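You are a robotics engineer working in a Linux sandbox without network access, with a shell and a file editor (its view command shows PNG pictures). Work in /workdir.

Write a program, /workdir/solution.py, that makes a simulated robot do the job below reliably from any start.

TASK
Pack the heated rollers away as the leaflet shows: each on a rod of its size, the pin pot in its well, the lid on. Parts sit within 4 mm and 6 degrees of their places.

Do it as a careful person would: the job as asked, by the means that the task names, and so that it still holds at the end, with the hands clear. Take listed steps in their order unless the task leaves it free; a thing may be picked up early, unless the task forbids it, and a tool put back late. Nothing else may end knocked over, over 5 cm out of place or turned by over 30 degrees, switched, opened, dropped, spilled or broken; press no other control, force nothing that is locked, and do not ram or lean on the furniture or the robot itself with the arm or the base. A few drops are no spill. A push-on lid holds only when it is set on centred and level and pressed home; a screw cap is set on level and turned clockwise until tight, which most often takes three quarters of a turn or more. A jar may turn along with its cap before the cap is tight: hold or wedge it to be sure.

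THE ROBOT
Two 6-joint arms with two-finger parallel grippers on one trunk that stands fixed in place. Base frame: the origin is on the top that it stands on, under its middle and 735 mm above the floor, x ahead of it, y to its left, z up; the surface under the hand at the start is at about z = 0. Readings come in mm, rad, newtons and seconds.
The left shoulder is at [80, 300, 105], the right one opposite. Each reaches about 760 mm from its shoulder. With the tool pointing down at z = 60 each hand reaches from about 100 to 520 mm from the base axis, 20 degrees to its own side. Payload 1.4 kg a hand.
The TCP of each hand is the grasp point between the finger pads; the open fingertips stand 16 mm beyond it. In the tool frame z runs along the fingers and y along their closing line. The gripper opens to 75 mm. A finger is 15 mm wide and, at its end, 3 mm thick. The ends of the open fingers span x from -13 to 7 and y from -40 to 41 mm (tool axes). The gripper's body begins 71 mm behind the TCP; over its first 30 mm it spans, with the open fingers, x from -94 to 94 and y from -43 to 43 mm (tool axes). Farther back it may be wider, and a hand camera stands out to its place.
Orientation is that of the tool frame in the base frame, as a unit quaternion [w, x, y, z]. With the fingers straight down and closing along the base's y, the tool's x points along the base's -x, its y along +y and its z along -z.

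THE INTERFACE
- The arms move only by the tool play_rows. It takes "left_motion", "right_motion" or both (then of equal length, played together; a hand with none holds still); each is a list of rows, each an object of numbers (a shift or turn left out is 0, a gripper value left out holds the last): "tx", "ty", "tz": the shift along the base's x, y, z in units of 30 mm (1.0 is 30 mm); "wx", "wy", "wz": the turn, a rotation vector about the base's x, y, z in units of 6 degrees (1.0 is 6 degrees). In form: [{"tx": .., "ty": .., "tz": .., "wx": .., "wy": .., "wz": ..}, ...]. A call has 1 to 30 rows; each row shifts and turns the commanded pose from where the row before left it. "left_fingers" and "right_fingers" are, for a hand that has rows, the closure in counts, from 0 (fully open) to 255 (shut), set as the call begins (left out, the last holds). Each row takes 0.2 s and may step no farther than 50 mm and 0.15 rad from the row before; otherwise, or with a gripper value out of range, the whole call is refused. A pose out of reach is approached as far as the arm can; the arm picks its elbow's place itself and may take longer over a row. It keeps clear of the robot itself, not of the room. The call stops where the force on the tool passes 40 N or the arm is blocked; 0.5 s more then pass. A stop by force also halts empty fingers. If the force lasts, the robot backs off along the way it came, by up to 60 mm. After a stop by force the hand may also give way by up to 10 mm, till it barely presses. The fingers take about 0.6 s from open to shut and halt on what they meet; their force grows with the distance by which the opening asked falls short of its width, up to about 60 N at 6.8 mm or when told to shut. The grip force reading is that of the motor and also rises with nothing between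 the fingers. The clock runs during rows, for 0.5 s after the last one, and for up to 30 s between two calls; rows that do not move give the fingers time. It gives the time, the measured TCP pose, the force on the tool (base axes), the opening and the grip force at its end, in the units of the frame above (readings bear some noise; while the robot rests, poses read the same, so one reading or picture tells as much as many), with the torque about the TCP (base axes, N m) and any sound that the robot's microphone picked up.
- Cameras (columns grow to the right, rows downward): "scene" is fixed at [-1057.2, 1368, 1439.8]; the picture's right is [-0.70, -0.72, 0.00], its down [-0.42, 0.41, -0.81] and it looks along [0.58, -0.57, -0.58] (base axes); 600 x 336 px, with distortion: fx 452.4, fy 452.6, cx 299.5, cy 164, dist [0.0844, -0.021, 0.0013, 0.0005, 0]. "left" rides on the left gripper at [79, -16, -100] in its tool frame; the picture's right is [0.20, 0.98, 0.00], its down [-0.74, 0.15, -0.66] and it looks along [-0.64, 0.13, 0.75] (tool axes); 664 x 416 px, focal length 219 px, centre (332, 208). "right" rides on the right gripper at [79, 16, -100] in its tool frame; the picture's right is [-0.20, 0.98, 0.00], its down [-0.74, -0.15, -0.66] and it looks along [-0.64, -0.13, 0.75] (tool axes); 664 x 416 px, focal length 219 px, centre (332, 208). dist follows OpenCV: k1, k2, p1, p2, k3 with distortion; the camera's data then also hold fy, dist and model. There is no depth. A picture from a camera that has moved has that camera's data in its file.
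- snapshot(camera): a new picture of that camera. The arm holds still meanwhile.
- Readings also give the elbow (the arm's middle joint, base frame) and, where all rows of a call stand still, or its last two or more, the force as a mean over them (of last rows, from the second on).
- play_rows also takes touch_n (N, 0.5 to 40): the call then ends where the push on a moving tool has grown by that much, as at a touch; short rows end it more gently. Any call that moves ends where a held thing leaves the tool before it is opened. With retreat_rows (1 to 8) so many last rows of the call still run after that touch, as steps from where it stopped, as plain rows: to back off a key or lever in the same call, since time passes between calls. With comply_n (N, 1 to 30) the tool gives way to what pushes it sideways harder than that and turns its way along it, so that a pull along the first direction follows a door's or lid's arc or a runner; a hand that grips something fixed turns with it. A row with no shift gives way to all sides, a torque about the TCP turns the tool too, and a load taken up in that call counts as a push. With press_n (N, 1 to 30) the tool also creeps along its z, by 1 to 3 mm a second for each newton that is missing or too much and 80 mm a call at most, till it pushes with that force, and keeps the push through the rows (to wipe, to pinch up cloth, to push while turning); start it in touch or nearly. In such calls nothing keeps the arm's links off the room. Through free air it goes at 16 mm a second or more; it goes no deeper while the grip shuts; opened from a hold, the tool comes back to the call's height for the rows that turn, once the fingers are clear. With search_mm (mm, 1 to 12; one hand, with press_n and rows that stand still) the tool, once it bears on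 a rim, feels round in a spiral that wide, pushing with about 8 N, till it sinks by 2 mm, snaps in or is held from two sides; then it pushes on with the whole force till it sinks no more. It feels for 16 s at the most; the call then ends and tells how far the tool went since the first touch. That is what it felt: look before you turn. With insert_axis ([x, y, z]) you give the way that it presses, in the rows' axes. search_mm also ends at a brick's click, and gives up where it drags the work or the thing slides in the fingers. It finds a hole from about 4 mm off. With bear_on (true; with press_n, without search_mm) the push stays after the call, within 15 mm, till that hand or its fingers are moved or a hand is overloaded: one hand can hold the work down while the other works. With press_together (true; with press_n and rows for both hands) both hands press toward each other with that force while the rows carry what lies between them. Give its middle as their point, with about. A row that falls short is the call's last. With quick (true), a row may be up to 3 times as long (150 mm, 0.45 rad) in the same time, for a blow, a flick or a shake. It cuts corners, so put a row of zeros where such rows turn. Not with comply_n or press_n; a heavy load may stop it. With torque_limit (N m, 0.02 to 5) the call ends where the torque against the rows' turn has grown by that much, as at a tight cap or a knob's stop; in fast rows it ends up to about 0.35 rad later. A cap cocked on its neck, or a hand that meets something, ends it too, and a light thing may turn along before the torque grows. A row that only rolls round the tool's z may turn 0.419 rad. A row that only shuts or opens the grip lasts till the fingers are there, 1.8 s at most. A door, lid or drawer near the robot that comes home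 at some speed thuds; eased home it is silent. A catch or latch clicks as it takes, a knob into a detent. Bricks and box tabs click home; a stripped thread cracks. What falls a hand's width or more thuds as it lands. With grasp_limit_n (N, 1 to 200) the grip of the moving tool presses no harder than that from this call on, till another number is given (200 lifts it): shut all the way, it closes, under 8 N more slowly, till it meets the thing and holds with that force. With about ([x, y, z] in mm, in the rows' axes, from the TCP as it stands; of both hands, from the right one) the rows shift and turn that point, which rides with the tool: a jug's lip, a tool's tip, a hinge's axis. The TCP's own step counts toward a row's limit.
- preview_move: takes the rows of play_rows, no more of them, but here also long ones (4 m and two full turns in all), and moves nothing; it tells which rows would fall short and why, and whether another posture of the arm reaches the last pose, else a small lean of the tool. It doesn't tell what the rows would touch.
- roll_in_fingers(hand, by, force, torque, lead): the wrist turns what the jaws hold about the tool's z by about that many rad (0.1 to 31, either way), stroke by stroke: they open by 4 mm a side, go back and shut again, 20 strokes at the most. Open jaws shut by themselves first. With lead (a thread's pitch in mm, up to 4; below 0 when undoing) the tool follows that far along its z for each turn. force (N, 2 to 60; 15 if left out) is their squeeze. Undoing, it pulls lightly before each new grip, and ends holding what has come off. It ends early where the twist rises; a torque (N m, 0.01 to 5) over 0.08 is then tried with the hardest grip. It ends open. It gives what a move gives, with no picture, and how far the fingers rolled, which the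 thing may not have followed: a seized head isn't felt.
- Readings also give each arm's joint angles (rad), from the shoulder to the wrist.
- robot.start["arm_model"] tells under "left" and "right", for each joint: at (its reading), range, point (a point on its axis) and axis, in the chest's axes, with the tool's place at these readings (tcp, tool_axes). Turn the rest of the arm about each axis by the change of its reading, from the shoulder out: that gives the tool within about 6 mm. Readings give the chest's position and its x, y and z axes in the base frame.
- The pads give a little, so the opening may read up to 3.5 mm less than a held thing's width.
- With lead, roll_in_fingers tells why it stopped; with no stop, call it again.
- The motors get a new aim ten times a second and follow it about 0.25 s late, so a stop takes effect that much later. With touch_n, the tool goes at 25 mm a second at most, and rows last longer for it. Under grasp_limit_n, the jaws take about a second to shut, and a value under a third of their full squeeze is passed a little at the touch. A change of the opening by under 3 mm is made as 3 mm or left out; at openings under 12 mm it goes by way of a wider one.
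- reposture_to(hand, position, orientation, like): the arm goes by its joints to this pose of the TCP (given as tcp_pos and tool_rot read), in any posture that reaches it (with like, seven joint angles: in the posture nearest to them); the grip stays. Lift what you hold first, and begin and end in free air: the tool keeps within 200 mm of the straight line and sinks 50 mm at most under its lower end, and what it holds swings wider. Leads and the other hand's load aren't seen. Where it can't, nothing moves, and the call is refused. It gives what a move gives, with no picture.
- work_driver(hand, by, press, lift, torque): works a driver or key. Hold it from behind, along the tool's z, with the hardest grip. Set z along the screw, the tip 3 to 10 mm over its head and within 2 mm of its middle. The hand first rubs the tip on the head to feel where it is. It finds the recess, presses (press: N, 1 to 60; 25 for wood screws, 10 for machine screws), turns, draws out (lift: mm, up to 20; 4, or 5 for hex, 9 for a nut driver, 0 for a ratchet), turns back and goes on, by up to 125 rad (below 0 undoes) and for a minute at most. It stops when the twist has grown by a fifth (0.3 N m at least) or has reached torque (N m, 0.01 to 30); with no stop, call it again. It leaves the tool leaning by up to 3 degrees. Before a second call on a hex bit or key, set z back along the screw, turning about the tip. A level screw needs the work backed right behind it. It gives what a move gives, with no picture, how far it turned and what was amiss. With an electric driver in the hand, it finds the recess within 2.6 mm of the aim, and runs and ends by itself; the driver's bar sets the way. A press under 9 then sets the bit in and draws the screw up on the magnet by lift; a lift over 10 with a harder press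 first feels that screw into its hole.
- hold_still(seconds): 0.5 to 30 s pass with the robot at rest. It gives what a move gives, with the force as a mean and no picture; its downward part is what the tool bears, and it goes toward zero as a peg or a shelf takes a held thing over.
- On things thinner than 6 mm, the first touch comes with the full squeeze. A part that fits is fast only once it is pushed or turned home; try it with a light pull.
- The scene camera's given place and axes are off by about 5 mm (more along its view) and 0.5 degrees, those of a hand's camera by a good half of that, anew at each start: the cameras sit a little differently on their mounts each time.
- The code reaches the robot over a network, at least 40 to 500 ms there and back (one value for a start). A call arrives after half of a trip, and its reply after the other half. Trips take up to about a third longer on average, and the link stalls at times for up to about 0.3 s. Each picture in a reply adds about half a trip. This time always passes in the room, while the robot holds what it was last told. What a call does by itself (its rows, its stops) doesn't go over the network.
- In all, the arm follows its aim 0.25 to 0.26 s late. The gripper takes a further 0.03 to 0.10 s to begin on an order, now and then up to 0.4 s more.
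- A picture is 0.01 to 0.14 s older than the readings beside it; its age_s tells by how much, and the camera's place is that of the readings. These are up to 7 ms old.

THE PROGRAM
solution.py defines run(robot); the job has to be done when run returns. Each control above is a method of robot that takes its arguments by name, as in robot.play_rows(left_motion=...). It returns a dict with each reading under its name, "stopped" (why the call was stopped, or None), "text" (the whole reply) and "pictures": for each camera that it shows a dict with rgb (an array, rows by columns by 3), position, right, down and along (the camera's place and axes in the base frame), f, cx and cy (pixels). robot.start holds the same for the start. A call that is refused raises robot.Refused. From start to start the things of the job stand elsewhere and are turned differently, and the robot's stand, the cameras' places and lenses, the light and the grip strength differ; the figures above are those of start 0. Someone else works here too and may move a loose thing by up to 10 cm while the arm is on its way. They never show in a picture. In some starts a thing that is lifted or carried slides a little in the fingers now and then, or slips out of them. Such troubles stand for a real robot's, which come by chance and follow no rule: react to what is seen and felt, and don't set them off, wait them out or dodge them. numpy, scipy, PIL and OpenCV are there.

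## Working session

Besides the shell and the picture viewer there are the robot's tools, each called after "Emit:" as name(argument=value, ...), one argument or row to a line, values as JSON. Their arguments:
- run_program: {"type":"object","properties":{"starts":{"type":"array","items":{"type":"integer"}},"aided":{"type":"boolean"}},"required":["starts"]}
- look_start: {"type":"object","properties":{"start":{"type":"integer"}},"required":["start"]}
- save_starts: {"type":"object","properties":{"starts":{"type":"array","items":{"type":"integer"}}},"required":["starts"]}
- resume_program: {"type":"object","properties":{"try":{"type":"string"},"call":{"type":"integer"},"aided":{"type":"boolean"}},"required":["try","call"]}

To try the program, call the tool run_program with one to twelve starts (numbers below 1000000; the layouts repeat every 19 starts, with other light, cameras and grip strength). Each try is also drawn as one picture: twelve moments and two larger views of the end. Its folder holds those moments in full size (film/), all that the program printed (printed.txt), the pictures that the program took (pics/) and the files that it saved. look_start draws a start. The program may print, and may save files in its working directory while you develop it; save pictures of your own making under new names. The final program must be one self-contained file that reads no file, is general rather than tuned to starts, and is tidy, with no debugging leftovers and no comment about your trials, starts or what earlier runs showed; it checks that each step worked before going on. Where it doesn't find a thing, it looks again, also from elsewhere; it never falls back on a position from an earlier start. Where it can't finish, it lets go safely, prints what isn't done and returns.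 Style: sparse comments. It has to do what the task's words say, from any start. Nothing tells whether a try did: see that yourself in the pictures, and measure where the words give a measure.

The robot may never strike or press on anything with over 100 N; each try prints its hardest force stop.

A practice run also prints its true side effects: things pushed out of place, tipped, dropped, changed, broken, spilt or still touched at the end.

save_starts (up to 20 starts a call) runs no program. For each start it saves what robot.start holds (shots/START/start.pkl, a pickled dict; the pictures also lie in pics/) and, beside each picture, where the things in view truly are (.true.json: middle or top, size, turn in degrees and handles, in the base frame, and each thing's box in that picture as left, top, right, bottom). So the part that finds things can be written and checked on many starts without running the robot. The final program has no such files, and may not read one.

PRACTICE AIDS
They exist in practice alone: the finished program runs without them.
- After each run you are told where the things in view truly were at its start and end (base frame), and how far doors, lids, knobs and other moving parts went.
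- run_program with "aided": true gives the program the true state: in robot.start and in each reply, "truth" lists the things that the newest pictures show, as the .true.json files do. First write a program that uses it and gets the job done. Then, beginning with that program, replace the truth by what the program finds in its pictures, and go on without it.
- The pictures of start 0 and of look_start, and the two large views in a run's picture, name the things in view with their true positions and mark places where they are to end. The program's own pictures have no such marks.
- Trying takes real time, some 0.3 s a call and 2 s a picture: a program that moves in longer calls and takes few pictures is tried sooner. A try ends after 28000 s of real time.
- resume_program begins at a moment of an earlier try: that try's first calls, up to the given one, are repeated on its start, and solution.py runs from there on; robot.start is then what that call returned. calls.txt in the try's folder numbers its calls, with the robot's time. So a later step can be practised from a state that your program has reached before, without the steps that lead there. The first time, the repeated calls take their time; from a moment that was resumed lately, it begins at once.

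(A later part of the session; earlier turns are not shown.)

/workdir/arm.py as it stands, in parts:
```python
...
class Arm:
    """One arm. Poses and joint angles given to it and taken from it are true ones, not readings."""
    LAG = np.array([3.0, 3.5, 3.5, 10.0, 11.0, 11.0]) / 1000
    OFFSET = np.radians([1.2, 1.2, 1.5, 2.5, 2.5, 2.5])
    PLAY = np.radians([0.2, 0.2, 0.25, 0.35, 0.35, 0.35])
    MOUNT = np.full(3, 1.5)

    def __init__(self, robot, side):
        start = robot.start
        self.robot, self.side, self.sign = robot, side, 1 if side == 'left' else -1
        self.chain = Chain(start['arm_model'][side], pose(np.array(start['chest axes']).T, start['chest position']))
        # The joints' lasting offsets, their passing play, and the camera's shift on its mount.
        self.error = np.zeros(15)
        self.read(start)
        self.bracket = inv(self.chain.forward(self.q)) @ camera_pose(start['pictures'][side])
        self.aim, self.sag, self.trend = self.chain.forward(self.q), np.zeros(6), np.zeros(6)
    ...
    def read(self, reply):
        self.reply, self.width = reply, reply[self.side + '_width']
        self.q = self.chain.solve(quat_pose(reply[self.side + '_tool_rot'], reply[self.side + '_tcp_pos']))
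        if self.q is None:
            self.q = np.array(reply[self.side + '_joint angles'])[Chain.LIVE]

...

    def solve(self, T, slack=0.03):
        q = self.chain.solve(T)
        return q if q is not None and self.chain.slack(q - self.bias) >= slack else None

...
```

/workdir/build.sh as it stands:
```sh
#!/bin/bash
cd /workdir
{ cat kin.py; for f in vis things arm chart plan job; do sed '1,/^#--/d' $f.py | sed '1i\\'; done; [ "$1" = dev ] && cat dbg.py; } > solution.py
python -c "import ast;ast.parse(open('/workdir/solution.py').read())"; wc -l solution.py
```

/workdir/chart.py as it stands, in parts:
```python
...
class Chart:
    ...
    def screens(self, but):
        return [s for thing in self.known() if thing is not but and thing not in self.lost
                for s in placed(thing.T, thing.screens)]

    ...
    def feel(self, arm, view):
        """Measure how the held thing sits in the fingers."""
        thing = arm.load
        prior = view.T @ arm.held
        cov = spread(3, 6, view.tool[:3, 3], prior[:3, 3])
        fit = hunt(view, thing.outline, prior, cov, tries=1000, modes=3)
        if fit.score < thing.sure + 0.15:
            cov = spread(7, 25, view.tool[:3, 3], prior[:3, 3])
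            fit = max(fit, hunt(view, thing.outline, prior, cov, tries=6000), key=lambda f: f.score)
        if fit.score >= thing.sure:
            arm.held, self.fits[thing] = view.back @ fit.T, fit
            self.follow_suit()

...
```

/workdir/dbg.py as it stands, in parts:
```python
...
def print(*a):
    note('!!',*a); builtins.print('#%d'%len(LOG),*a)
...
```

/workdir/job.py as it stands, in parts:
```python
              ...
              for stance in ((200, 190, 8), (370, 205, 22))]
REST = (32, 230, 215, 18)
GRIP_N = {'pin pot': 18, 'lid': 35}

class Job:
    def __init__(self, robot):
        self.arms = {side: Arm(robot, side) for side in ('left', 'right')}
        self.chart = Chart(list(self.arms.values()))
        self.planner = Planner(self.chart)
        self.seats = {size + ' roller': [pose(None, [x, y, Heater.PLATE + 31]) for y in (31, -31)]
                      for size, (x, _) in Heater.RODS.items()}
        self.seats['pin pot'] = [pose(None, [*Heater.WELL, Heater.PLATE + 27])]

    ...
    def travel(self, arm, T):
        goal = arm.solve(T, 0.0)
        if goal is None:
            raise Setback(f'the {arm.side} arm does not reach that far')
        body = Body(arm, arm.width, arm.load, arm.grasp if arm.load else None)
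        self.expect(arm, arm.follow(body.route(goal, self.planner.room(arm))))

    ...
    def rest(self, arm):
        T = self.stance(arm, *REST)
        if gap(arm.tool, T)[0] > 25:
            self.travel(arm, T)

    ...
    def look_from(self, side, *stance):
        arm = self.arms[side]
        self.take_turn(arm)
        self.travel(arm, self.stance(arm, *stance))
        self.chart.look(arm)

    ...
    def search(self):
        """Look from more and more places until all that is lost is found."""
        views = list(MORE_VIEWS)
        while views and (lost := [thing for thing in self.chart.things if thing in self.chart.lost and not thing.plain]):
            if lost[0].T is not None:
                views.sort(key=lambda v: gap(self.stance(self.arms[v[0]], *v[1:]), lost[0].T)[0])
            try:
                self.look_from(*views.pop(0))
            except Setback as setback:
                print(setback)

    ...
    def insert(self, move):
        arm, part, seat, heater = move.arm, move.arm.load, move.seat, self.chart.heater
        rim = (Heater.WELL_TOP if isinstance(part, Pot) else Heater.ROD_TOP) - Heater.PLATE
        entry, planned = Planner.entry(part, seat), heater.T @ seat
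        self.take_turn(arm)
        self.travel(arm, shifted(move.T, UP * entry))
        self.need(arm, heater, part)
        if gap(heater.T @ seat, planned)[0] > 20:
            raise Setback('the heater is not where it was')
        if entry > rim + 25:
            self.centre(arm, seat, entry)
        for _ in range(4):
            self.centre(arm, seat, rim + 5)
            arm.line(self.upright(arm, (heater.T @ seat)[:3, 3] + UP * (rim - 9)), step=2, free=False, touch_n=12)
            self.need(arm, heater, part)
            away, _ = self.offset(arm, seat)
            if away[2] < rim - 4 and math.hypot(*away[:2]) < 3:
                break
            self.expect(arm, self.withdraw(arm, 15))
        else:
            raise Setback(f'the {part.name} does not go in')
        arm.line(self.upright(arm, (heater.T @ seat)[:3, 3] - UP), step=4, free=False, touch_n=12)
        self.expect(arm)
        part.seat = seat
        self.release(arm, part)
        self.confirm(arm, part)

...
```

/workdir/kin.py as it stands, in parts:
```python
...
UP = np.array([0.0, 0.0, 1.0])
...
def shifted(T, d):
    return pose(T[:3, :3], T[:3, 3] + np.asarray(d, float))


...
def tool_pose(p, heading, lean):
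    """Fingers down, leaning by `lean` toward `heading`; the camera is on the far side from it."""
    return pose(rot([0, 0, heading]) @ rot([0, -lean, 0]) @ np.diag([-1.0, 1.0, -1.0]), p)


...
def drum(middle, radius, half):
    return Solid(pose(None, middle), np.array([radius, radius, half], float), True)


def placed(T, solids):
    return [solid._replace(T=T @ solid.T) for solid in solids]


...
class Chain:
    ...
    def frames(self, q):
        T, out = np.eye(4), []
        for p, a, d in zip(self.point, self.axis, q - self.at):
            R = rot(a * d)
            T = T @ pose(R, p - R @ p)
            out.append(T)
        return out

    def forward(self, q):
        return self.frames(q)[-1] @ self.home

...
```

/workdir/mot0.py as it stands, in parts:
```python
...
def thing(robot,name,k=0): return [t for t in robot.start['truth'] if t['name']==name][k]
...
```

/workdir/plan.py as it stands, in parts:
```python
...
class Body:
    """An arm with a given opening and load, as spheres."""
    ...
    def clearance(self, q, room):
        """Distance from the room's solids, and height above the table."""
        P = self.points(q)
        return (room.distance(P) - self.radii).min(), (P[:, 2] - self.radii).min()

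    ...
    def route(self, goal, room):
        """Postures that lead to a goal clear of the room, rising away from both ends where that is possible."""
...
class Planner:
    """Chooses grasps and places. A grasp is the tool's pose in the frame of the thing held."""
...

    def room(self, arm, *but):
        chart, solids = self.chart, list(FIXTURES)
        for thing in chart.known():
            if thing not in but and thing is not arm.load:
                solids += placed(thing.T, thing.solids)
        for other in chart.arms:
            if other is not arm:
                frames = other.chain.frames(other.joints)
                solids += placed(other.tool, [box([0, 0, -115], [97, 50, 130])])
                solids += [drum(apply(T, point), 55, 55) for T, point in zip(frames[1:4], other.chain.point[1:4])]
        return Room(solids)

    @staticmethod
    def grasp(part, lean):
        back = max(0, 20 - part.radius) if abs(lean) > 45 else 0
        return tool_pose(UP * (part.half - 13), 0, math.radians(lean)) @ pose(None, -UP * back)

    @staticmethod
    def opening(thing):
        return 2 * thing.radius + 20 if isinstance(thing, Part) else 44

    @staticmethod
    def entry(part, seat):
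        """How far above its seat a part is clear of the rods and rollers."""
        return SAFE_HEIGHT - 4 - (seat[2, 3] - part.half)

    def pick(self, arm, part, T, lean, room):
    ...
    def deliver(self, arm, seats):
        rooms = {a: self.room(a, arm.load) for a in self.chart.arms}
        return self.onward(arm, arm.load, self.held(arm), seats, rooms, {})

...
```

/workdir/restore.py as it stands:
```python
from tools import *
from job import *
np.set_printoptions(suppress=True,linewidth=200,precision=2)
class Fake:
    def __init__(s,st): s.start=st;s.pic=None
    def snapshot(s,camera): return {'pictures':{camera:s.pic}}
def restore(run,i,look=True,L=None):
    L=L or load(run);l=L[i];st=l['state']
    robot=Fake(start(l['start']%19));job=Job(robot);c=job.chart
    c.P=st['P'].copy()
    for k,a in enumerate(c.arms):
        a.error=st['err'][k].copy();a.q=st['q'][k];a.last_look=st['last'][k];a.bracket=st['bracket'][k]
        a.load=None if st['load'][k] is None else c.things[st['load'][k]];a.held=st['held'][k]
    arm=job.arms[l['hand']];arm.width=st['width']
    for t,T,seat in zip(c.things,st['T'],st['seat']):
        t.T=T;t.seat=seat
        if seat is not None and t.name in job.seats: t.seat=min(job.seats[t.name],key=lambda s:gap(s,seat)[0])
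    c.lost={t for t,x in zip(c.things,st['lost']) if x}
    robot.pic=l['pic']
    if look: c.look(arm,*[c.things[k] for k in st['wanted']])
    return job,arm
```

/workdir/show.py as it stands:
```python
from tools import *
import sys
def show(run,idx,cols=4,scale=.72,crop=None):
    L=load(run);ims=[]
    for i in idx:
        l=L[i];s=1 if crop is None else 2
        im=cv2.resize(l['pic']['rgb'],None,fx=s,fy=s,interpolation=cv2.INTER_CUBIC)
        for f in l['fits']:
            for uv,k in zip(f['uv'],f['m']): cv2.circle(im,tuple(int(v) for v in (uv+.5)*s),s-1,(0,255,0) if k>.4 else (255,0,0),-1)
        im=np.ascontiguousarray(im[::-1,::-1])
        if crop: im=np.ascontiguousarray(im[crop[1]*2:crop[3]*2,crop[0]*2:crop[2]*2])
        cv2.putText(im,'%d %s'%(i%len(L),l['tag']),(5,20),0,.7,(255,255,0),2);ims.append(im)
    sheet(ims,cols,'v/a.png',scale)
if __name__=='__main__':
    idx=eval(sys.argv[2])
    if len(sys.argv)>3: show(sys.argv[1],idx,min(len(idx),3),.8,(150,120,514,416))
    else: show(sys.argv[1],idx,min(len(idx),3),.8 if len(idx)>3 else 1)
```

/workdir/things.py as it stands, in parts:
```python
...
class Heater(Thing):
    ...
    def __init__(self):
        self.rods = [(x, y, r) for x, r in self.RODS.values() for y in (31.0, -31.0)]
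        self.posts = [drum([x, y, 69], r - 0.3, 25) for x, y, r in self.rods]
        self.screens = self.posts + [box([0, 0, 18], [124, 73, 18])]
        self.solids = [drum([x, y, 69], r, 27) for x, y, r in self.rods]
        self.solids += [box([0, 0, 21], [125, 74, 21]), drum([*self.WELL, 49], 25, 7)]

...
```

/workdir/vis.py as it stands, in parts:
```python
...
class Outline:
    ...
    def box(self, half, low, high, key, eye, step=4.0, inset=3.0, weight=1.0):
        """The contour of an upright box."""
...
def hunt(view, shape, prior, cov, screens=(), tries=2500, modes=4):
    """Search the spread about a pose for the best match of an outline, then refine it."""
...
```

View /workdir/v/a.png

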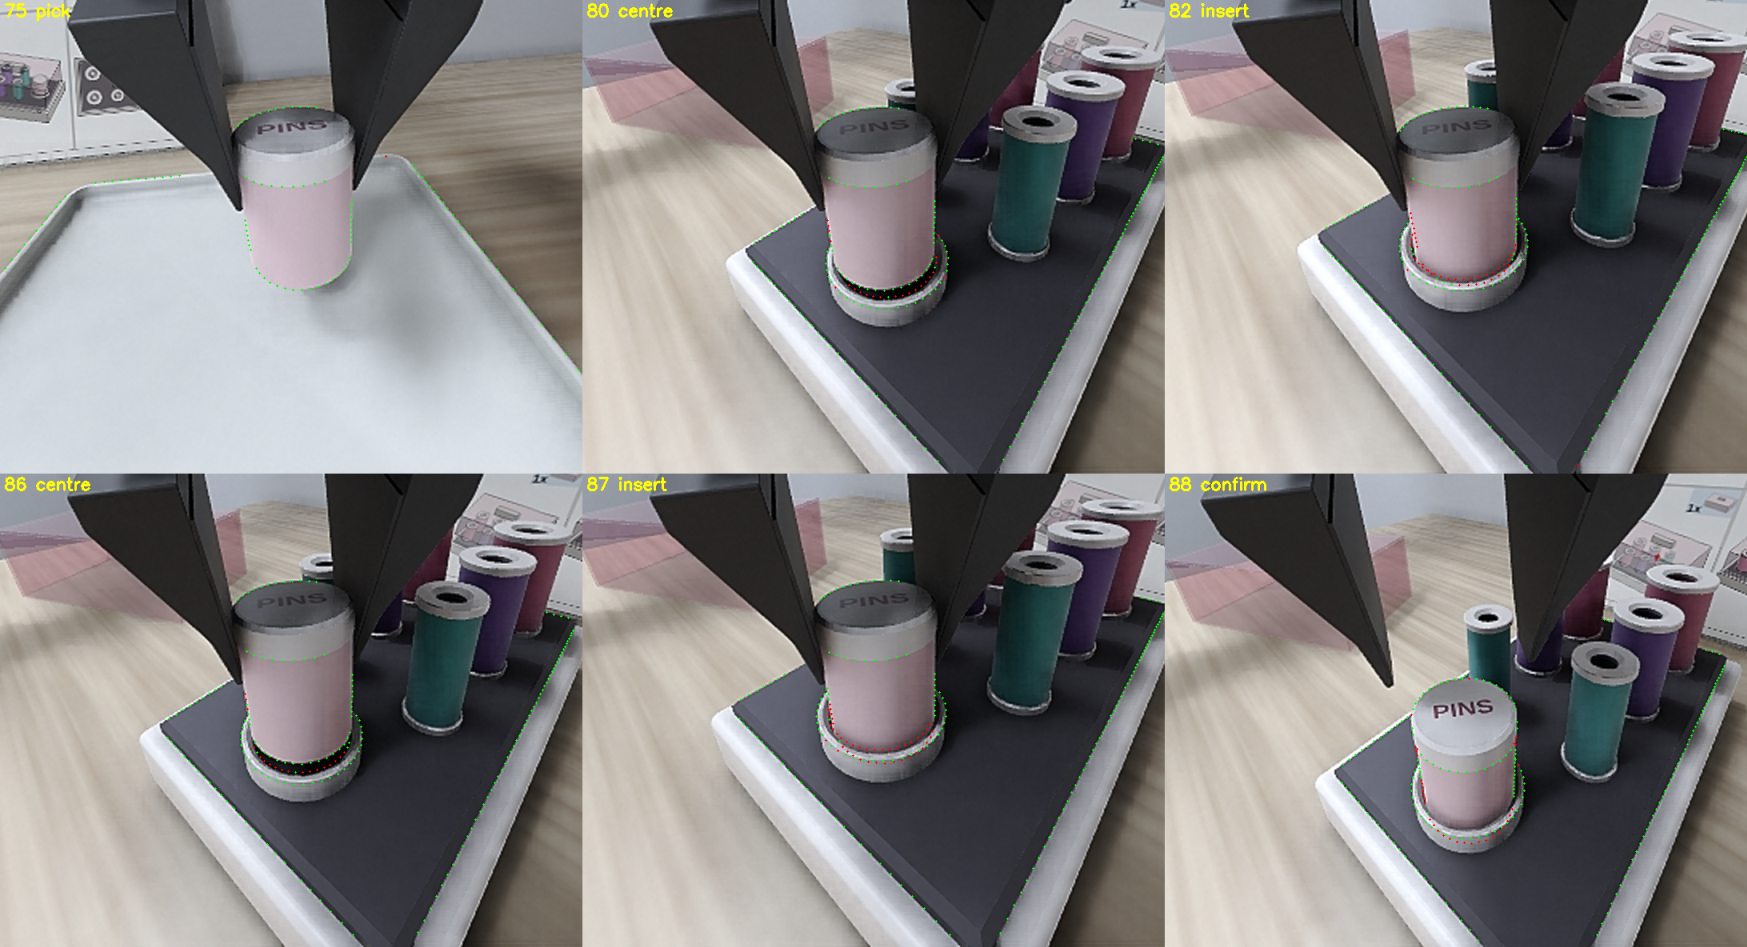

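```bash
cd /workdir && python - <<'EOF'
def sub(f,a,b,n=1):
    s=open(f).read();assert s.count(a)>=1,(f,a);open(f,'w').write(s.replace(a,b) if n==0 else s.replace(a,b,n))
sub('things.py',"self.screens = self.posts + [box([0, 0, 18], [124, 73, 18])]","self.screens = self.posts + [box([0, 0, 18], [124, 73, 18]), drum([*self.WELL, 49], 24, 7)]")
sub('chart.py',"fit = hunt(view, thing.outline, prior, cov, tries=1000, modes=3)","fit = hunt(view, thing.outline, prior, cov, screens, tries=1000, modes=3)")
sub('chart.py',"hunt(view, thing.outline, prior, cov, tries=6000)","hunt(view, thing.outline, prior, cov, screens, tries=6000)")
sub('chart.py',"        thing = arm.load\n        prior","        thing, screens = arm.load, self.screens(arm.load)\n        prior")
sub('job.py',"Heater.PLATE + 31]","Heater.PLATE + 33]")
sub('job.py',"Heater.PLATE + 27]","Heater.PLATE + 29]")
sub('job.py',"else Heater.ROD_TOP) - Heater.PLATE","else Heater.ROD_TOP) - (seat[2, 3] - part.half)")
sub('job.py','''    @staticmethod
    def stance(arm, bearing, distance, z, lean):
        heading = math.radians(bearing) * arm.sign
        place = arm.chain.base[:2] + distance * np.array([math.cos(heading), math.sin(heading)])
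        return tool_pose([*place, z], heading, math.radians(lean))

''','')
sub('job.py',"REST = (32, 230, 215, 18)\n","")
sub('job.py',"self.stance(arm, *REST)","arm.stance(*Arm.REST)")
sub('job.py',"self.stance(arm, *stance)","arm.stance(*stance)")
sub('job.py',"self.stance(self.arms[v[0]], *v[1:])","self.arms[v[0]].stance(*v[1:])")
sub('job.py',"body.route(goal, self.planner.room(arm))","body.route(goal, self.planner.room(arm, now=True))")
sub('arm.py',"    MOUNT = np.full(3, 1.5)\n","    MOUNT = np.full(3, 1.5)\n    REST = (32, 230, 215, 18)\n")
sub('arm.py',"    def solve(self, T, slack=0.03):",'''    def stance(self, bearing, distance, z, lean):
        """A tool pose by its bearing (degrees, outward) and distance from the arm's foot, its height and its lean."""
        heading = math.radians(bearing) * self.sign
        place = self.chain.base[:2] + distance * np.array([math.cos(heading), math.sin(heading)])
        return tool_pose([*place, z], heading, math.radians(lean))

    def solve(self, T, slack=0.03):''')
sub('plan.py',"    def room(self, arm, *but):\n",'    def room(self, arm, *but, now=False):\n        """What an arm has to keep clear of, with the other one as it is now or at rest."""\n')
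sub('plan.py',"frames = other.chain.frames(other.joints)","frames = other.chain.frames(other.joints if now else other.chain.solve(other.stance(*Arm.REST)))")
sub('plan.py',"placed(other.tool, [box","placed(frames[-1] @ other.chain.home, [box")
EOF
cat > sub.py <<'EOF'
def sub(f,a,b,n=1):
    s=open(f).read();assert s.count(a)>=1,(f,a);open(f,'w').write(s.replace(a,b) if n==0 else s.replace(a,b,n))
def between(f,a,b,new):
    s=open(f).read();i=s.index(a);j=s.index(b,i) if b else len(s);open(f,'w').write(s[:i]+new+s[j:])
EOF
./build.sh dev
```

```text
1679 solution.py
```

Emit:
run_program(
  starts=[8,0],
  aided=true,
)

```text
start 8: the program ran to its end; ended at 437 s after 296 calls; force stops 0; side effects: none; picture: runs/009_start8/film.png
truly, at the start (base frame, mm): roller heater middle [322.0, 8.0, 48.0], turned -177.0 degrees; large hair roller middle [408.0, -194.0, 35.0], turned -90.0 degrees; large hair roller middle [276.0, -318.0, 22.0], turned -168.0 degrees; medium hair roller middle [406.0, -330.0, 35.0], turned -90.0 degrees; medium hair roller middle [334.0, -194.0, 35.0], turned -90.0 degrees; small hair roller middle [412.0, -262.0, 35.0], turned -90.0 degrees; small hair roller middle [264.0, -210.0, 17.0], turned -10.0 degrees; hair pin pot middle [344.0, -290.0, 31.0], turned -90.0 degrees; roller heater lid middle [295.0, 359.0, 53.0], turned -64.0 degrees; roller tray middle [338.0, -260.0, 8.0], turned -90.0 degrees; roller leaflet middle [627.0, -4.0, 133.0], turned -89.0 degrees
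truly, at the end (base frame, mm): roller heater middle [322.0, 8.0, 48.0], turned -177.0 degrees; large hair roller middle [406.0, -18.0, 75.0], turned -62.0 degrees; large hair roller middle [402.0, 43.0, 75.0], turned -72.0 degrees; medium hair roller middle [348.0, -23.0, 75.0], turned -52.0 degrees; medium hair roller middle [344.0, 40.0, 75.0], turned -53.0 degrees; small hair roller middle [296.0, -25.0, 75.0], turned -45.0 degrees; small hair roller middle [293.0, 37.0, 75.0], turned 77.0 degrees; hair pin pot middle [240.0, 2.0, 71.0], turned -39.0 degrees; roller heater lid middle [321.0, 7.0, 89.0], turned 3.0 degrees; roller tray middle [339.0, -260.0, 8.0], turned -90.0 degrees
#106 Not done: []

start 0: the program ran to its end; ended at 128 s after 56 calls; force stops 0; side effects: roller large is still touched; picture: runs/009_start0/film.png
truly, at the start (base frame, mm): roller heater middle [342.0, 173.0, 48.0], turned -99.0 degrees; large hair roller middle [399.0, -100.0, 35.0], turned -91.0 degrees; large hair roller middle [265.0, -222.0, 22.0], turned -169.0 degrees; medium hair roller middle [395.0, -236.0, 35.0], turned -91.0 degrees; medium hair roller middle [325.0, -99.0, 35.0], turned -91.0 degrees; small hair roller middle [402.0, -168.0, 35.0], turned -91.0 degrees; small hair roller middle [254.0, -114.0, 17.0], turned -11.0 degrees; hair pin pot middle [333.0, -195.0, 31.0], turned -91.0 degrees; roller heater lid middle [365.0, 472.0, 53.0], turned -45.0 degrees; roller tray middle [328.0, -165.0, 8.0], turned -91.0 degrees; roller leaflet middle [582.0, 61.0, 133.0], turned -88.0 degrees
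truly, at the end (base frame, mm): roller heater middle [342.0, 173.0, 48.0], turned -99.0 degrees; large hair roller middle [386.0, 249.0, 75.0], turned -55.0 degrees; large hair roller middle [273.0, 437.0, 205.0], turned -65.0 degrees; medium hair roller middle [395.0, -236.0, 35.0], turned -91.0 degrees; medium hair roller middle [325.0, -99.0, 35.0], turned -91.0 degrees; small hair roller middle [402.0, -168.0, 35.0], turned -91.0 degrees; small hair roller middle [254.0, -114.0, 17.0], turned -11.0 degrees; hair pin pot middle [333.0, -195.0, 31.0], turned -91.0 degrees; roller heater lid middle [365.0, 472.0, 53.0], turned -45.0 degrees; roller tray middle [328.0, -165.0, 8.0], turned -91.0 degrees; folded shorts middle [144.0, -745.0, 24.0], turned -89.0 degrees; folded shorts middle [136.0, -748.0, 8.0], turned -91.0 degrees
#17 no free way for the left arm
#17 no free way for the left arm
#17 no free way for the left arm
#17 no free way for the left arm
#17 no free way for the left arm
#17 no free way for the left arm
#17 Not done: ['large roller', 'medium roller', 'medium roller', 'small roller', 'small roller', 'pin pot', 'lid']
```

```bash
cd /workdir && cut -c1-200 runs/009_start8/log.txt | tail -52; echo; cut -c1-200 runs/009_start0/log.txt | tail -22; python show.py runs/009_start8 "[-11,-10,-9,-8,-7,-4,-3,-2,-1]"
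```

```text
#90 centre r  hea 0.85/123 [325.8  14.2  -0.5] tru[322.   8.  48.] pin 0.70/39 [247.8   8.   87.6] tru[242.   3.  89.] inhand [ 5.3 -0.8 11.1] [-21.2  -0.1] 
      away [ 2.3  0.6 16.6] tilt 0.1
    r centre<insert 2 err [-1.9 -2.7 -1.7] F [ 2.   3.7 -0.2] w 39.1 14.6 t 374.9
#91 centre r  hea 0.84/117 [325.6  13.9  -0.5] tru[322.   8.  48.] pin 0.72/40 [244.5   6.9  86.4] tru[239.   2.  87.] inhand [ 5.2 -0.9 11.2] [-21.3   0.1] 
      away [-0.8 -0.6 15.4] tilt 0.3
    r centre<insert 2 err [-1.6 -4.9 -3.5] F [ 0.7  1.8 -1.1] w 39.1 14.8 t 376.2
#92 centre r  hea 0.85/123 [326.5  13.7  -0.5] tru[322.   8.  48.] pin 0.71/39 [246.1   6.8  87.4] tru[239.   2.  88.] inhand [ 5.2 -0.9 11.3] [-21.3  -0. ] 
      away [-0.1 -0.2 16.4] tilt 0.2
    r insert 8 err [-1.8 -0.6  1.3] F [-0.9 -0.1  1.6] w 39.1 14.6 t 378.9
#93 insert r  hea 0.82/118 [326.5  13.9  -0.5] tru[322.   8.  48.] pin 0.73/26 [246.8   8.1  74.7] tru[241.   3.  76.] inhand [ 5.6 -0.8 10.8] [-21.6  -0. ] 
      away [0.8 0.9 3.7] tilt 0.4
    r insert 3 err [ 0.2 -2.4  1.4] F [-0.1  0.4  1.2] w 39.1 15.0 t 380.5
    r grip<release 3 err [-0.3 -3.   0.6] F [-0.6  0.7  1.4] w 51.3 0.0 t 381.9
    r withdraw<release 7 err [ 1.7 -0.6 -2.5] F [ 0.   0.7 -2.7] w 51.3 0.0 t 384.0
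#94 confirm r  hea 0.88/116 [326.9  13.9  -0.5] tru[322.   8.  48.] 
      seated pin pot True 0.67 (array([ 0.2, -0.4, -0.7]), np.float64(1.5))
    r travel<rest 21 err [ 0.3 -3.2  0.2] F [-1.   1.3 -2.5] w 51.3 0.0 t 389.5
    l grip<pick 3 err [-0.7  0.6  0.4] F [-0.4 -0.1 -0.2] w 44.5 0.0 t 390.9
    l travel<pick 20 err [-2.6  1.9  2.3] F [-0.1  0.1  1.2] w 44.5 0.1 t 395.6
#95 pick l  lid 0.71/132 [293.7 367.   -1.4] tru[295. 359.  53.] 
    l reach<pick 3 err [-2.1 -0.6  0.1] F [1.6 1.1 0.9] w 44.5 0.0 t 397.1
#96 pick l  lid 0.67/123 [293.8 366.6  -1.4] tru[295. 359.  53.] 
    l reach<pick 7 err [-3.  -0.9  2.4] F [ 0.6 -0.1  5.7] w 44.1 0.0 t 399.5
    l reach<pick 2 err [-3.7 -1.4  1.2] F [1.1 1.6 5.3] w 44.5 0.2 t 400.5
    l reach<pick 2 err [-7.5  0.6  0.9] F [-3.1 -1.5  5.2] w 44.1 0.0 t 401.5
    l grip<pick 8 err [-4.8  0.8  1.2] F [ 0.1 -2.   4.9] w 16.0 31.9 t 404.5
    l withdraw<pick 7 err [-1.5  1.3 -1.5] F [-1.2 -0.9 -3.1] w 16.0 31.8 t 406.5
#97 pick l  lid 0.64/87 [295.2 366.1  35.8] tru[296. 358.  90.] inhand [28.3 -0.4 99.8] [-15.5  -0.5] 
    l travel<cover 16 err [-2.  -0.  -0.5] F [-2.3  2.9 -5.6] w 16.0 31.7 t 411.0
#98 cover l  hea 0.84/57 [326.9  13.5  -0.4] tru[322.   8.  48.] lid 0.59/82 [330.6   8.9 118.3] tru[320.  13. 174.] inhand [ 29.3  -1.1 105.1] [-15.2   0.3] 
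    l cover 4 err [ 0.4  1.4 -2.6] F [ 0.9 -1.3 -3.2] w 16.0 31.7 t 413.0
    l cover 5 err [-5.   3.5 -0.1] F [-1.5  1.6 -4.6] w 16.0 31.4 t 414.9
    l cover 5 err [-2.1  1.3  1.2] F [-1.4  0.3 -0.7] w 16.0 31.0 t 416.6
    l cover 5 err [-1.3 -0.6  0.2] F [-2.4  3.9 -5.2] w 16.0 31.6 t 418.4
    l cover 5 err [-2.8  0.7 -2.1] F [ 3.8 -3.2 -0.8] w 16.0 30.9 t 419.9
#99 cover l  hea 0.74/45 [326.9  13.2  -0.5] tru[322.   8.  48.] lid 0.60/87 [327.9  14.7  41.4] tru[321.   8.  98.] inhand [ 30.2  -1.1 108.7] [-14.9   0. ] 
    l cover 3 err [ 0.   0.6 -3.4] F [ 0.4 -0.4 -4.5] w 16.0 31.0 t 421.6
#100 cover l  hea 0.69/46 [326.8  13.6  -0.5] tru[322.   8.  48.] lid 0.62/90 [326.3  14.4  46.8] tru[319.   8. 104.] inhand [ 30.3  -1.1 108.7] [-14.9  -0.1] 
    l cover 2 err [-4.   1.7 -1.8] F [ 2.  -2.7 -1.5] w 16.0 31.4 t 422.9
#101 cover l  hea 0.69/43 [326.6  13.1  -0.5] tru[322.   8.  48.] lid 0.60/88 [326.3  14.8  46.9] tru[320.   8. 104.] inhand [ 30.5  -0.7 108.8] [-15.   -0.5] 
    l cover 2 err [-2.8  3.5 -3.1] F [ 2.6 -3.7  0.3] w 16.0 31.0 t 424.3
#102 cover l  hea 0.71/44 [326.6  13.1  -0.5] tru[322.   8.  48.] lid 0.62/90 [326.6  12.6  46.7] tru[319.   7. 104.] inhand [ 30.4  -1.  108.8] [-15.   -0.2] 
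    l cover 2 err [-1.4  0.1 -0.5] F [-2.4  2.8 -4.4] w 16.0 31.5 t 425.7
#103 cover l  hea 0.68/44 [326.3  12.9  -0.5] tru[322.   8.  48.] lid 0.61/89 [328.5  12.7  48.9] tru[321.   7. 106.] inhand [ 30.1  -1.1 108.7] [-14.8  -0.1] 
    l cover 10 err [-0.9  3.4 -0.8] F [ 2.7 -1.8  2.1] w 16.0 31.1 t 428.7
#104 cover l  hea 0.75/48 [326.4  12.6  -0.5] tru[322.   8.  48.] lid 0.60/88 [326.5  12.1  33.2] tru[321.   7.  90.] inhand [ 30.4  -1.3 108.7] [-15.1   0.1] 
    l grip<release 3 err [-1.5  2.3 -0.2] F [ 2.3 -1.6  2. ] w 24.7 0.1 t 430.5
    l withdraw<release 5 err [1.3 0.5 1.4] F [-2.7  3.4 -2.7] w 24.7 0.0 t 432.1
#105 confirm l  hea 0.78/54 [326.   12.9  -0.5] tru[322.   8.  48.] 
      seated lid True 0.70 (array([ 0.6, -1.2, -4. ]), np.float64(1.3))
    l travel<rest 17 err [-2.7  0.6  0.8] F [1.8 0.9 1.8] w 24.7 0.1 t 436.6
!! Not done: []

    l travel<pick 26 err [ 0.4 -1.   3.7] F [ 0.4 -1.4  0.7] w 58.0 0.1 t 79.0
#14 pick l  lar 0.77/86 [ 264.9 -221.8   23. ] tru[ 265. -222.   23.] 
    l reach<pick 2 err [-3.7  2.   2.2] F [-0.1 -0.4  0.9] w 58.0 0.0 t 80.5
    l reach<pick 2 err [0.  3.5 0.8] F [-0.7  3.7  0.1] w 58.0 0.0 t 81.5
    l reach<pick 2 err [-1.2  0.7  2.2] F [ 0.7 -0.4  1.5] w 58.0 0.1 t 82.5
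#15 pick l  lar 0.73/76 [ 264.8 -221.3   23.1] tru[ 265. -222.   23.] 
    l reach<pick 7 err [-0.7  2.   1.6] F [0.4 0.2 1.5] w 58.0 0.0 t 85.0
    l reach<pick 2 err [-0.6  2.8 -0.1] F [-0.2  0.9  0.5] w 58.0 0.1 t 86.0
    l reach<pick 2 err [-1.2  3.3 -3.8] F [ 1.6 -2.1 -0.8] w 58.0 0.1 t 87.0
    l grip<pick 8 err [-0.2  3.5 -3.2] F [ 0.3 -2.6  0.3] w 36.6 23.4 t 90.2
    l withdraw<pick 5 err [ 0.   0.1 -4.2] F [-1.   0.1 -1.9] w 36.6 23.0 t 91.8
#16 pick l  lar 0.62/36 [ 267.4 -222.5   62.1] tru[ 268. -222.   61.] inhand [-16.6  -0.4  13.9] [47.1  3.3] 
!! no free way for the left arm
    l withdraw<recover 7 err [-0.4  0.7 -3.6] F [-0.5  0.2 -3.1] w 36.6 23.1 t 98.6
!! no free way for the left arm
    l withdraw<recover 7 err [-0.4 -0.1  1.4] F [-1.3  3.6 -3.4] w 36.6 22.5 t 104.8
!! no free way for the left arm
!! no free way for the left arm
!! no free way for the left arm
!! no free way for the left arm
    l travel<rest 29 err [ 2.4  1.5 -0.8] F [2.  0.3 1.2] w 36.3 22.1 t 128.4
!! Not done: ['large roller', 'medium roller', 'medium roller', 'small roller', 'small roller', 'pin pot', 'lid']
```

View /workdir/v/a.png

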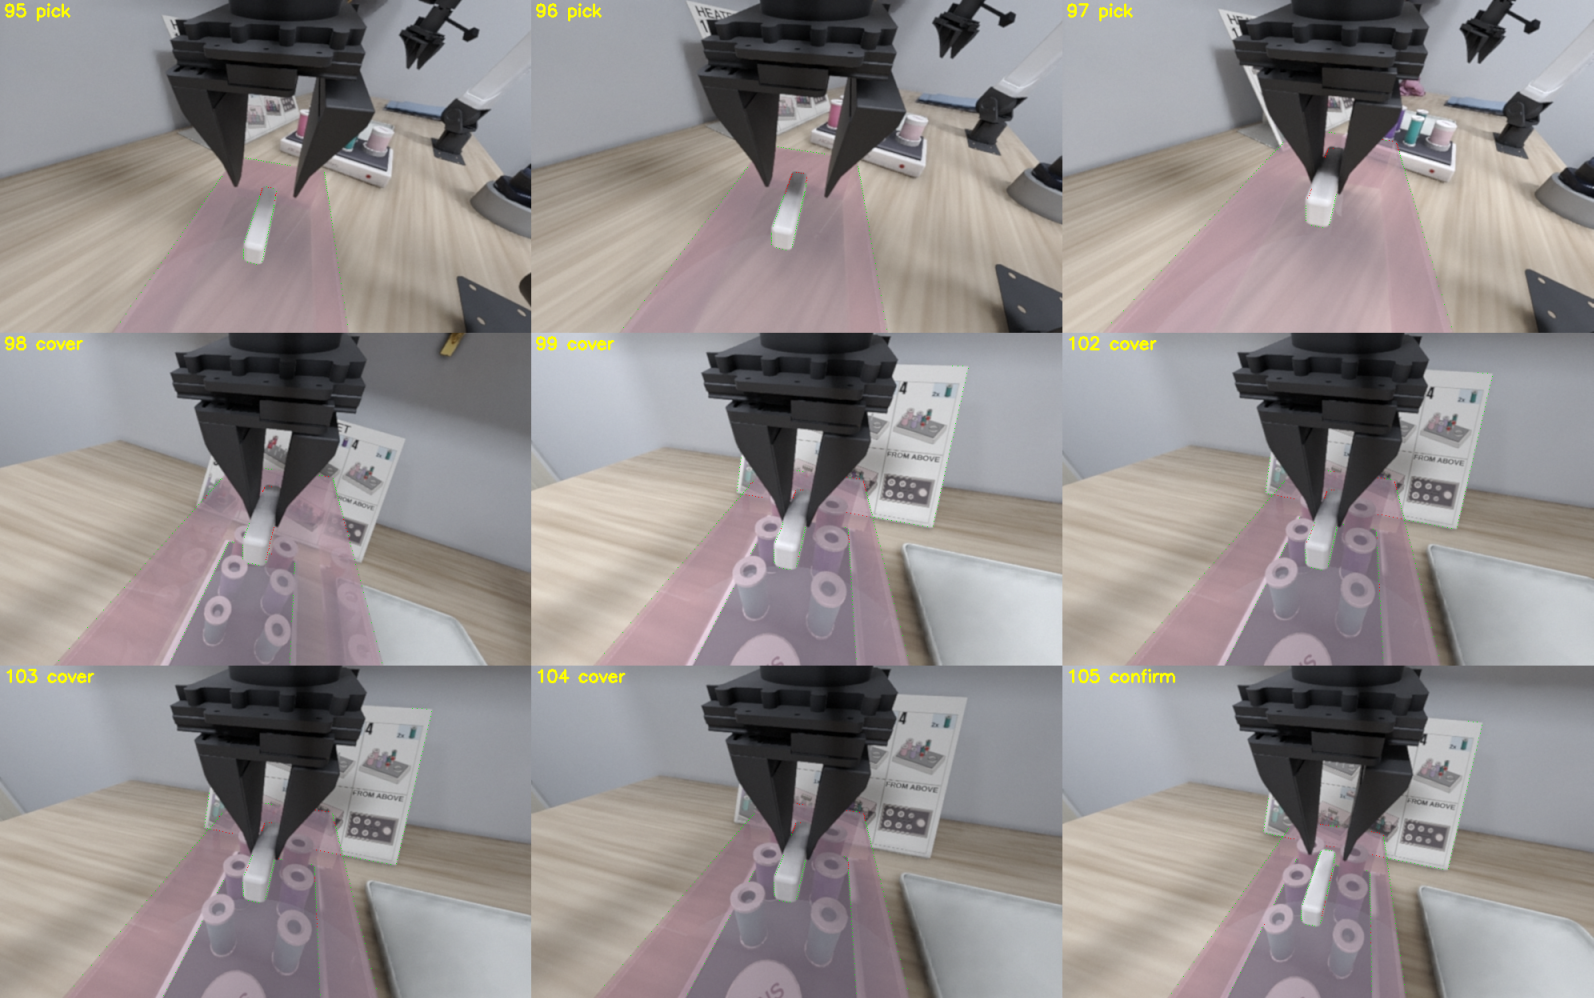

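```bash
cd /workdir && python show.py runs/009_start8 "[96,97,98,99,104,105]" crop
```

```text
(no output)
```

View /workdir/v/a.png

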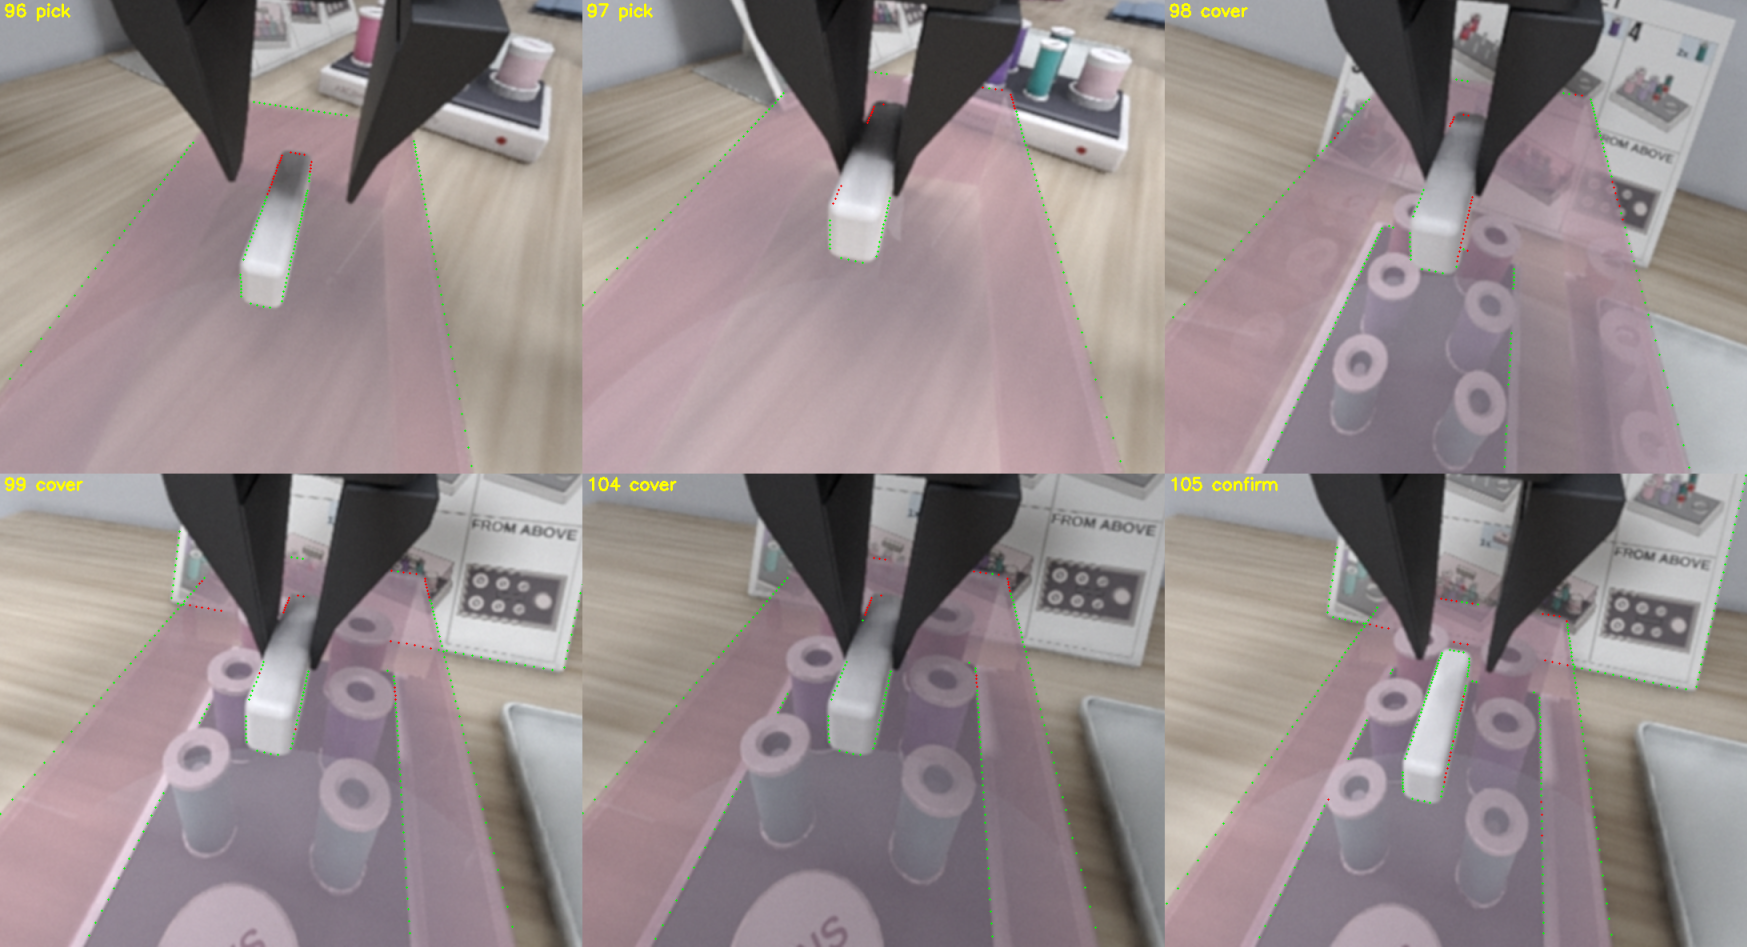

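```bash
cd /workdir && cat > t1.py <<'EOF'
from restore import *
import time
job,arm=restore('runs/009_start0',16)
seats=[s for s in job.seats['large roller'] if not any(p.seat is s for p in job.chart.parts)]
m=job.planner.deliver(arm,seats);print(m.cost,m.T,m.seat)
goal=arm.solve(shifted(m.T,UP*(45 if m.seat is None else Planner.entry(arm.load,m.seat))),0);print(goal,arm.joints)
b=Body(arm,arm.width,arm.load,arm.grasp);room=job.planner.room(arm,now=True)
print(b.clearance(goal,room),b.clearance(arm.joints,room))
for s in np.linspace(0,1,11):
    q=arm.joints+(goal-arm.joints)*s
    print(s,np.array(b.clearance(q,room)),arm.chain.forward(q)[:3,3])
for t in job.chart.things: print(t.name,t.T[:3,3])
EOF
python t1.py; cut -c1-200 runs/009_start0/log.txt | grep '^#'
```

```text
5.395782001549162 [[  0.68  -0.     0.73 166.07]
 [  0.04  -1.    -0.04 125.83]
 [  0.73   0.06  -0.68  52.61]
 [  0.     0.     0.     1.  ]] None
[ 1.83 -0.21  2.48  1.09  2.37 -1.19] [ 1.15  0.59  1.45  0.37  1.43 -0.16]
(np.float64(22.186856775763758), np.float64(44.00916967815645)) (np.float64(29.81494110583374), np.float64(42.00092876721186))
0.0 [29.81 42.  ] [ 263.49 -201.21   61.05]
0.1 [18.72 29.54] [ 234.77 -171.08   54.58]
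0.2 [ 2.1  19.66] [ 210.18 -136.9    50.62]
0.30000000000000004 [ 0.51 12.24] [ 190.21 -100.01   49.38]
0.4 [-10.01   7.68] [175.09 -61.84  50.85]
0.5 [-45.38   6.55] [164.75 -23.78  54.89]
0.6000000000000001 [-69.65   8.77] [158.86  12.84  61.17]
0.7000000000000001 [-55.07  14.09] [156.85  46.88  69.21]
0.8 [-28.99  22.13] [157.97  77.43  78.42]
0.9 [-5.19 32.27] [161.35 103.86  88.14]
1.0 [22.19 44.01] [166.07 125.82  97.62]
heater [339.38 174.76   0.04]
large roller [384.02 250.53  74.72]
large roller [ 267.39 -222.48   62.07]
medium roller [325.71 -98.06  34.55]
medium roller [ 398.01 -236.94   32.44]
small roller [ 254.26 -113.51   16.52]
small roller [ 403.13 -166.98   34.21]
pin pot [ 335.65 -195.74   28.88]
lid [365.49 475.16  -0.1 ]
tray [ 326.44 -161.74    1.79]
leaflet [579.74  65.46   0.75]
#0 survey l  LOST lar,lid,lar,sma,lea
#1 survey l  LOST lid,lar
#2 survey l  LOST lar
#3 survey r  LOST lar
#4 survey r  
#5 pick l  lar 0.86/100 [401.4 -99.   34.7] tru[ 399. -100.   35.] 
#6 pick l  lar 0.87/101 [401.2 -98.6  34.7] tru[ 399. -100.   35.] 
#7 pick l  lar 0.85/71 [403.3 -98.4  74.4] tru[401. -99.  74.] inhand [11.6 -0.1 14.4] [-30.4  -0.1] 
#8 insert l  hea 0.87/135 [340.7 175.7   0.8] tru[342. 173.  48.] lar 0.82/69 [382.5 251.4 143.4] tru[381. 250. 142.] inhand [11.7 -0.  14.3] [-30.5  -0.1] 
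#9 centre l  hea 0.89/133 [340.5 175.9   0.5] tru[342. 173.  48.] lar 0.83/69 [385.5 251.4 132.4] tru[385. 250. 132.] inhand [11.8 -0.1 14.3] [-30.5  -0. ] 
#10 centre l  hea 0.90/138 [340.1 175.8   0.2] tru[342. 173.  48.] lar 0.82/69 [385.2 252.3 131.3] tru[384. 251. 131.] inhand [11.8 -0.  14.3] [-30.5  -0. ] 
#11 centre l  hea 0.88/133 [339.6 175.4   0.1] tru[342. 173.  48.] lar 0.83/69 [384.1 251.1 131. ] tru[384. 250. 131.] inhand [11.9 -0.1 14.2] [-30.5  -0. ] 
#12 insert l  hea 0.87/149 [339.7 175.3  -0.1] tru[342. 173.  48.] lar 0.81/68 [385.3 251.6 117.8] tru[385. 251. 118.] inhand [11.9 -0.1 14.2] [-30.5  -0. ] 
#13 confirm l  hea 0.88/123 [339.3 175.1  -0.3] tru[342. 173.  48.] 
#14 pick l  lar 0.77/86 [ 264.9 -221.8   23. ] tru[ 265. -222.   23.] 
#15 pick l  lar 0.73/76 [ 264.8 -221.3   23.1] tru[ 265. -222.   23.] 
#16 pick l  lar 0.62/36 [ 267.4 -222.5   62.1] tru[ 268. -222.   61.] inhand [-16.6  -0.4  13.9] [47.1  3.3] 
```

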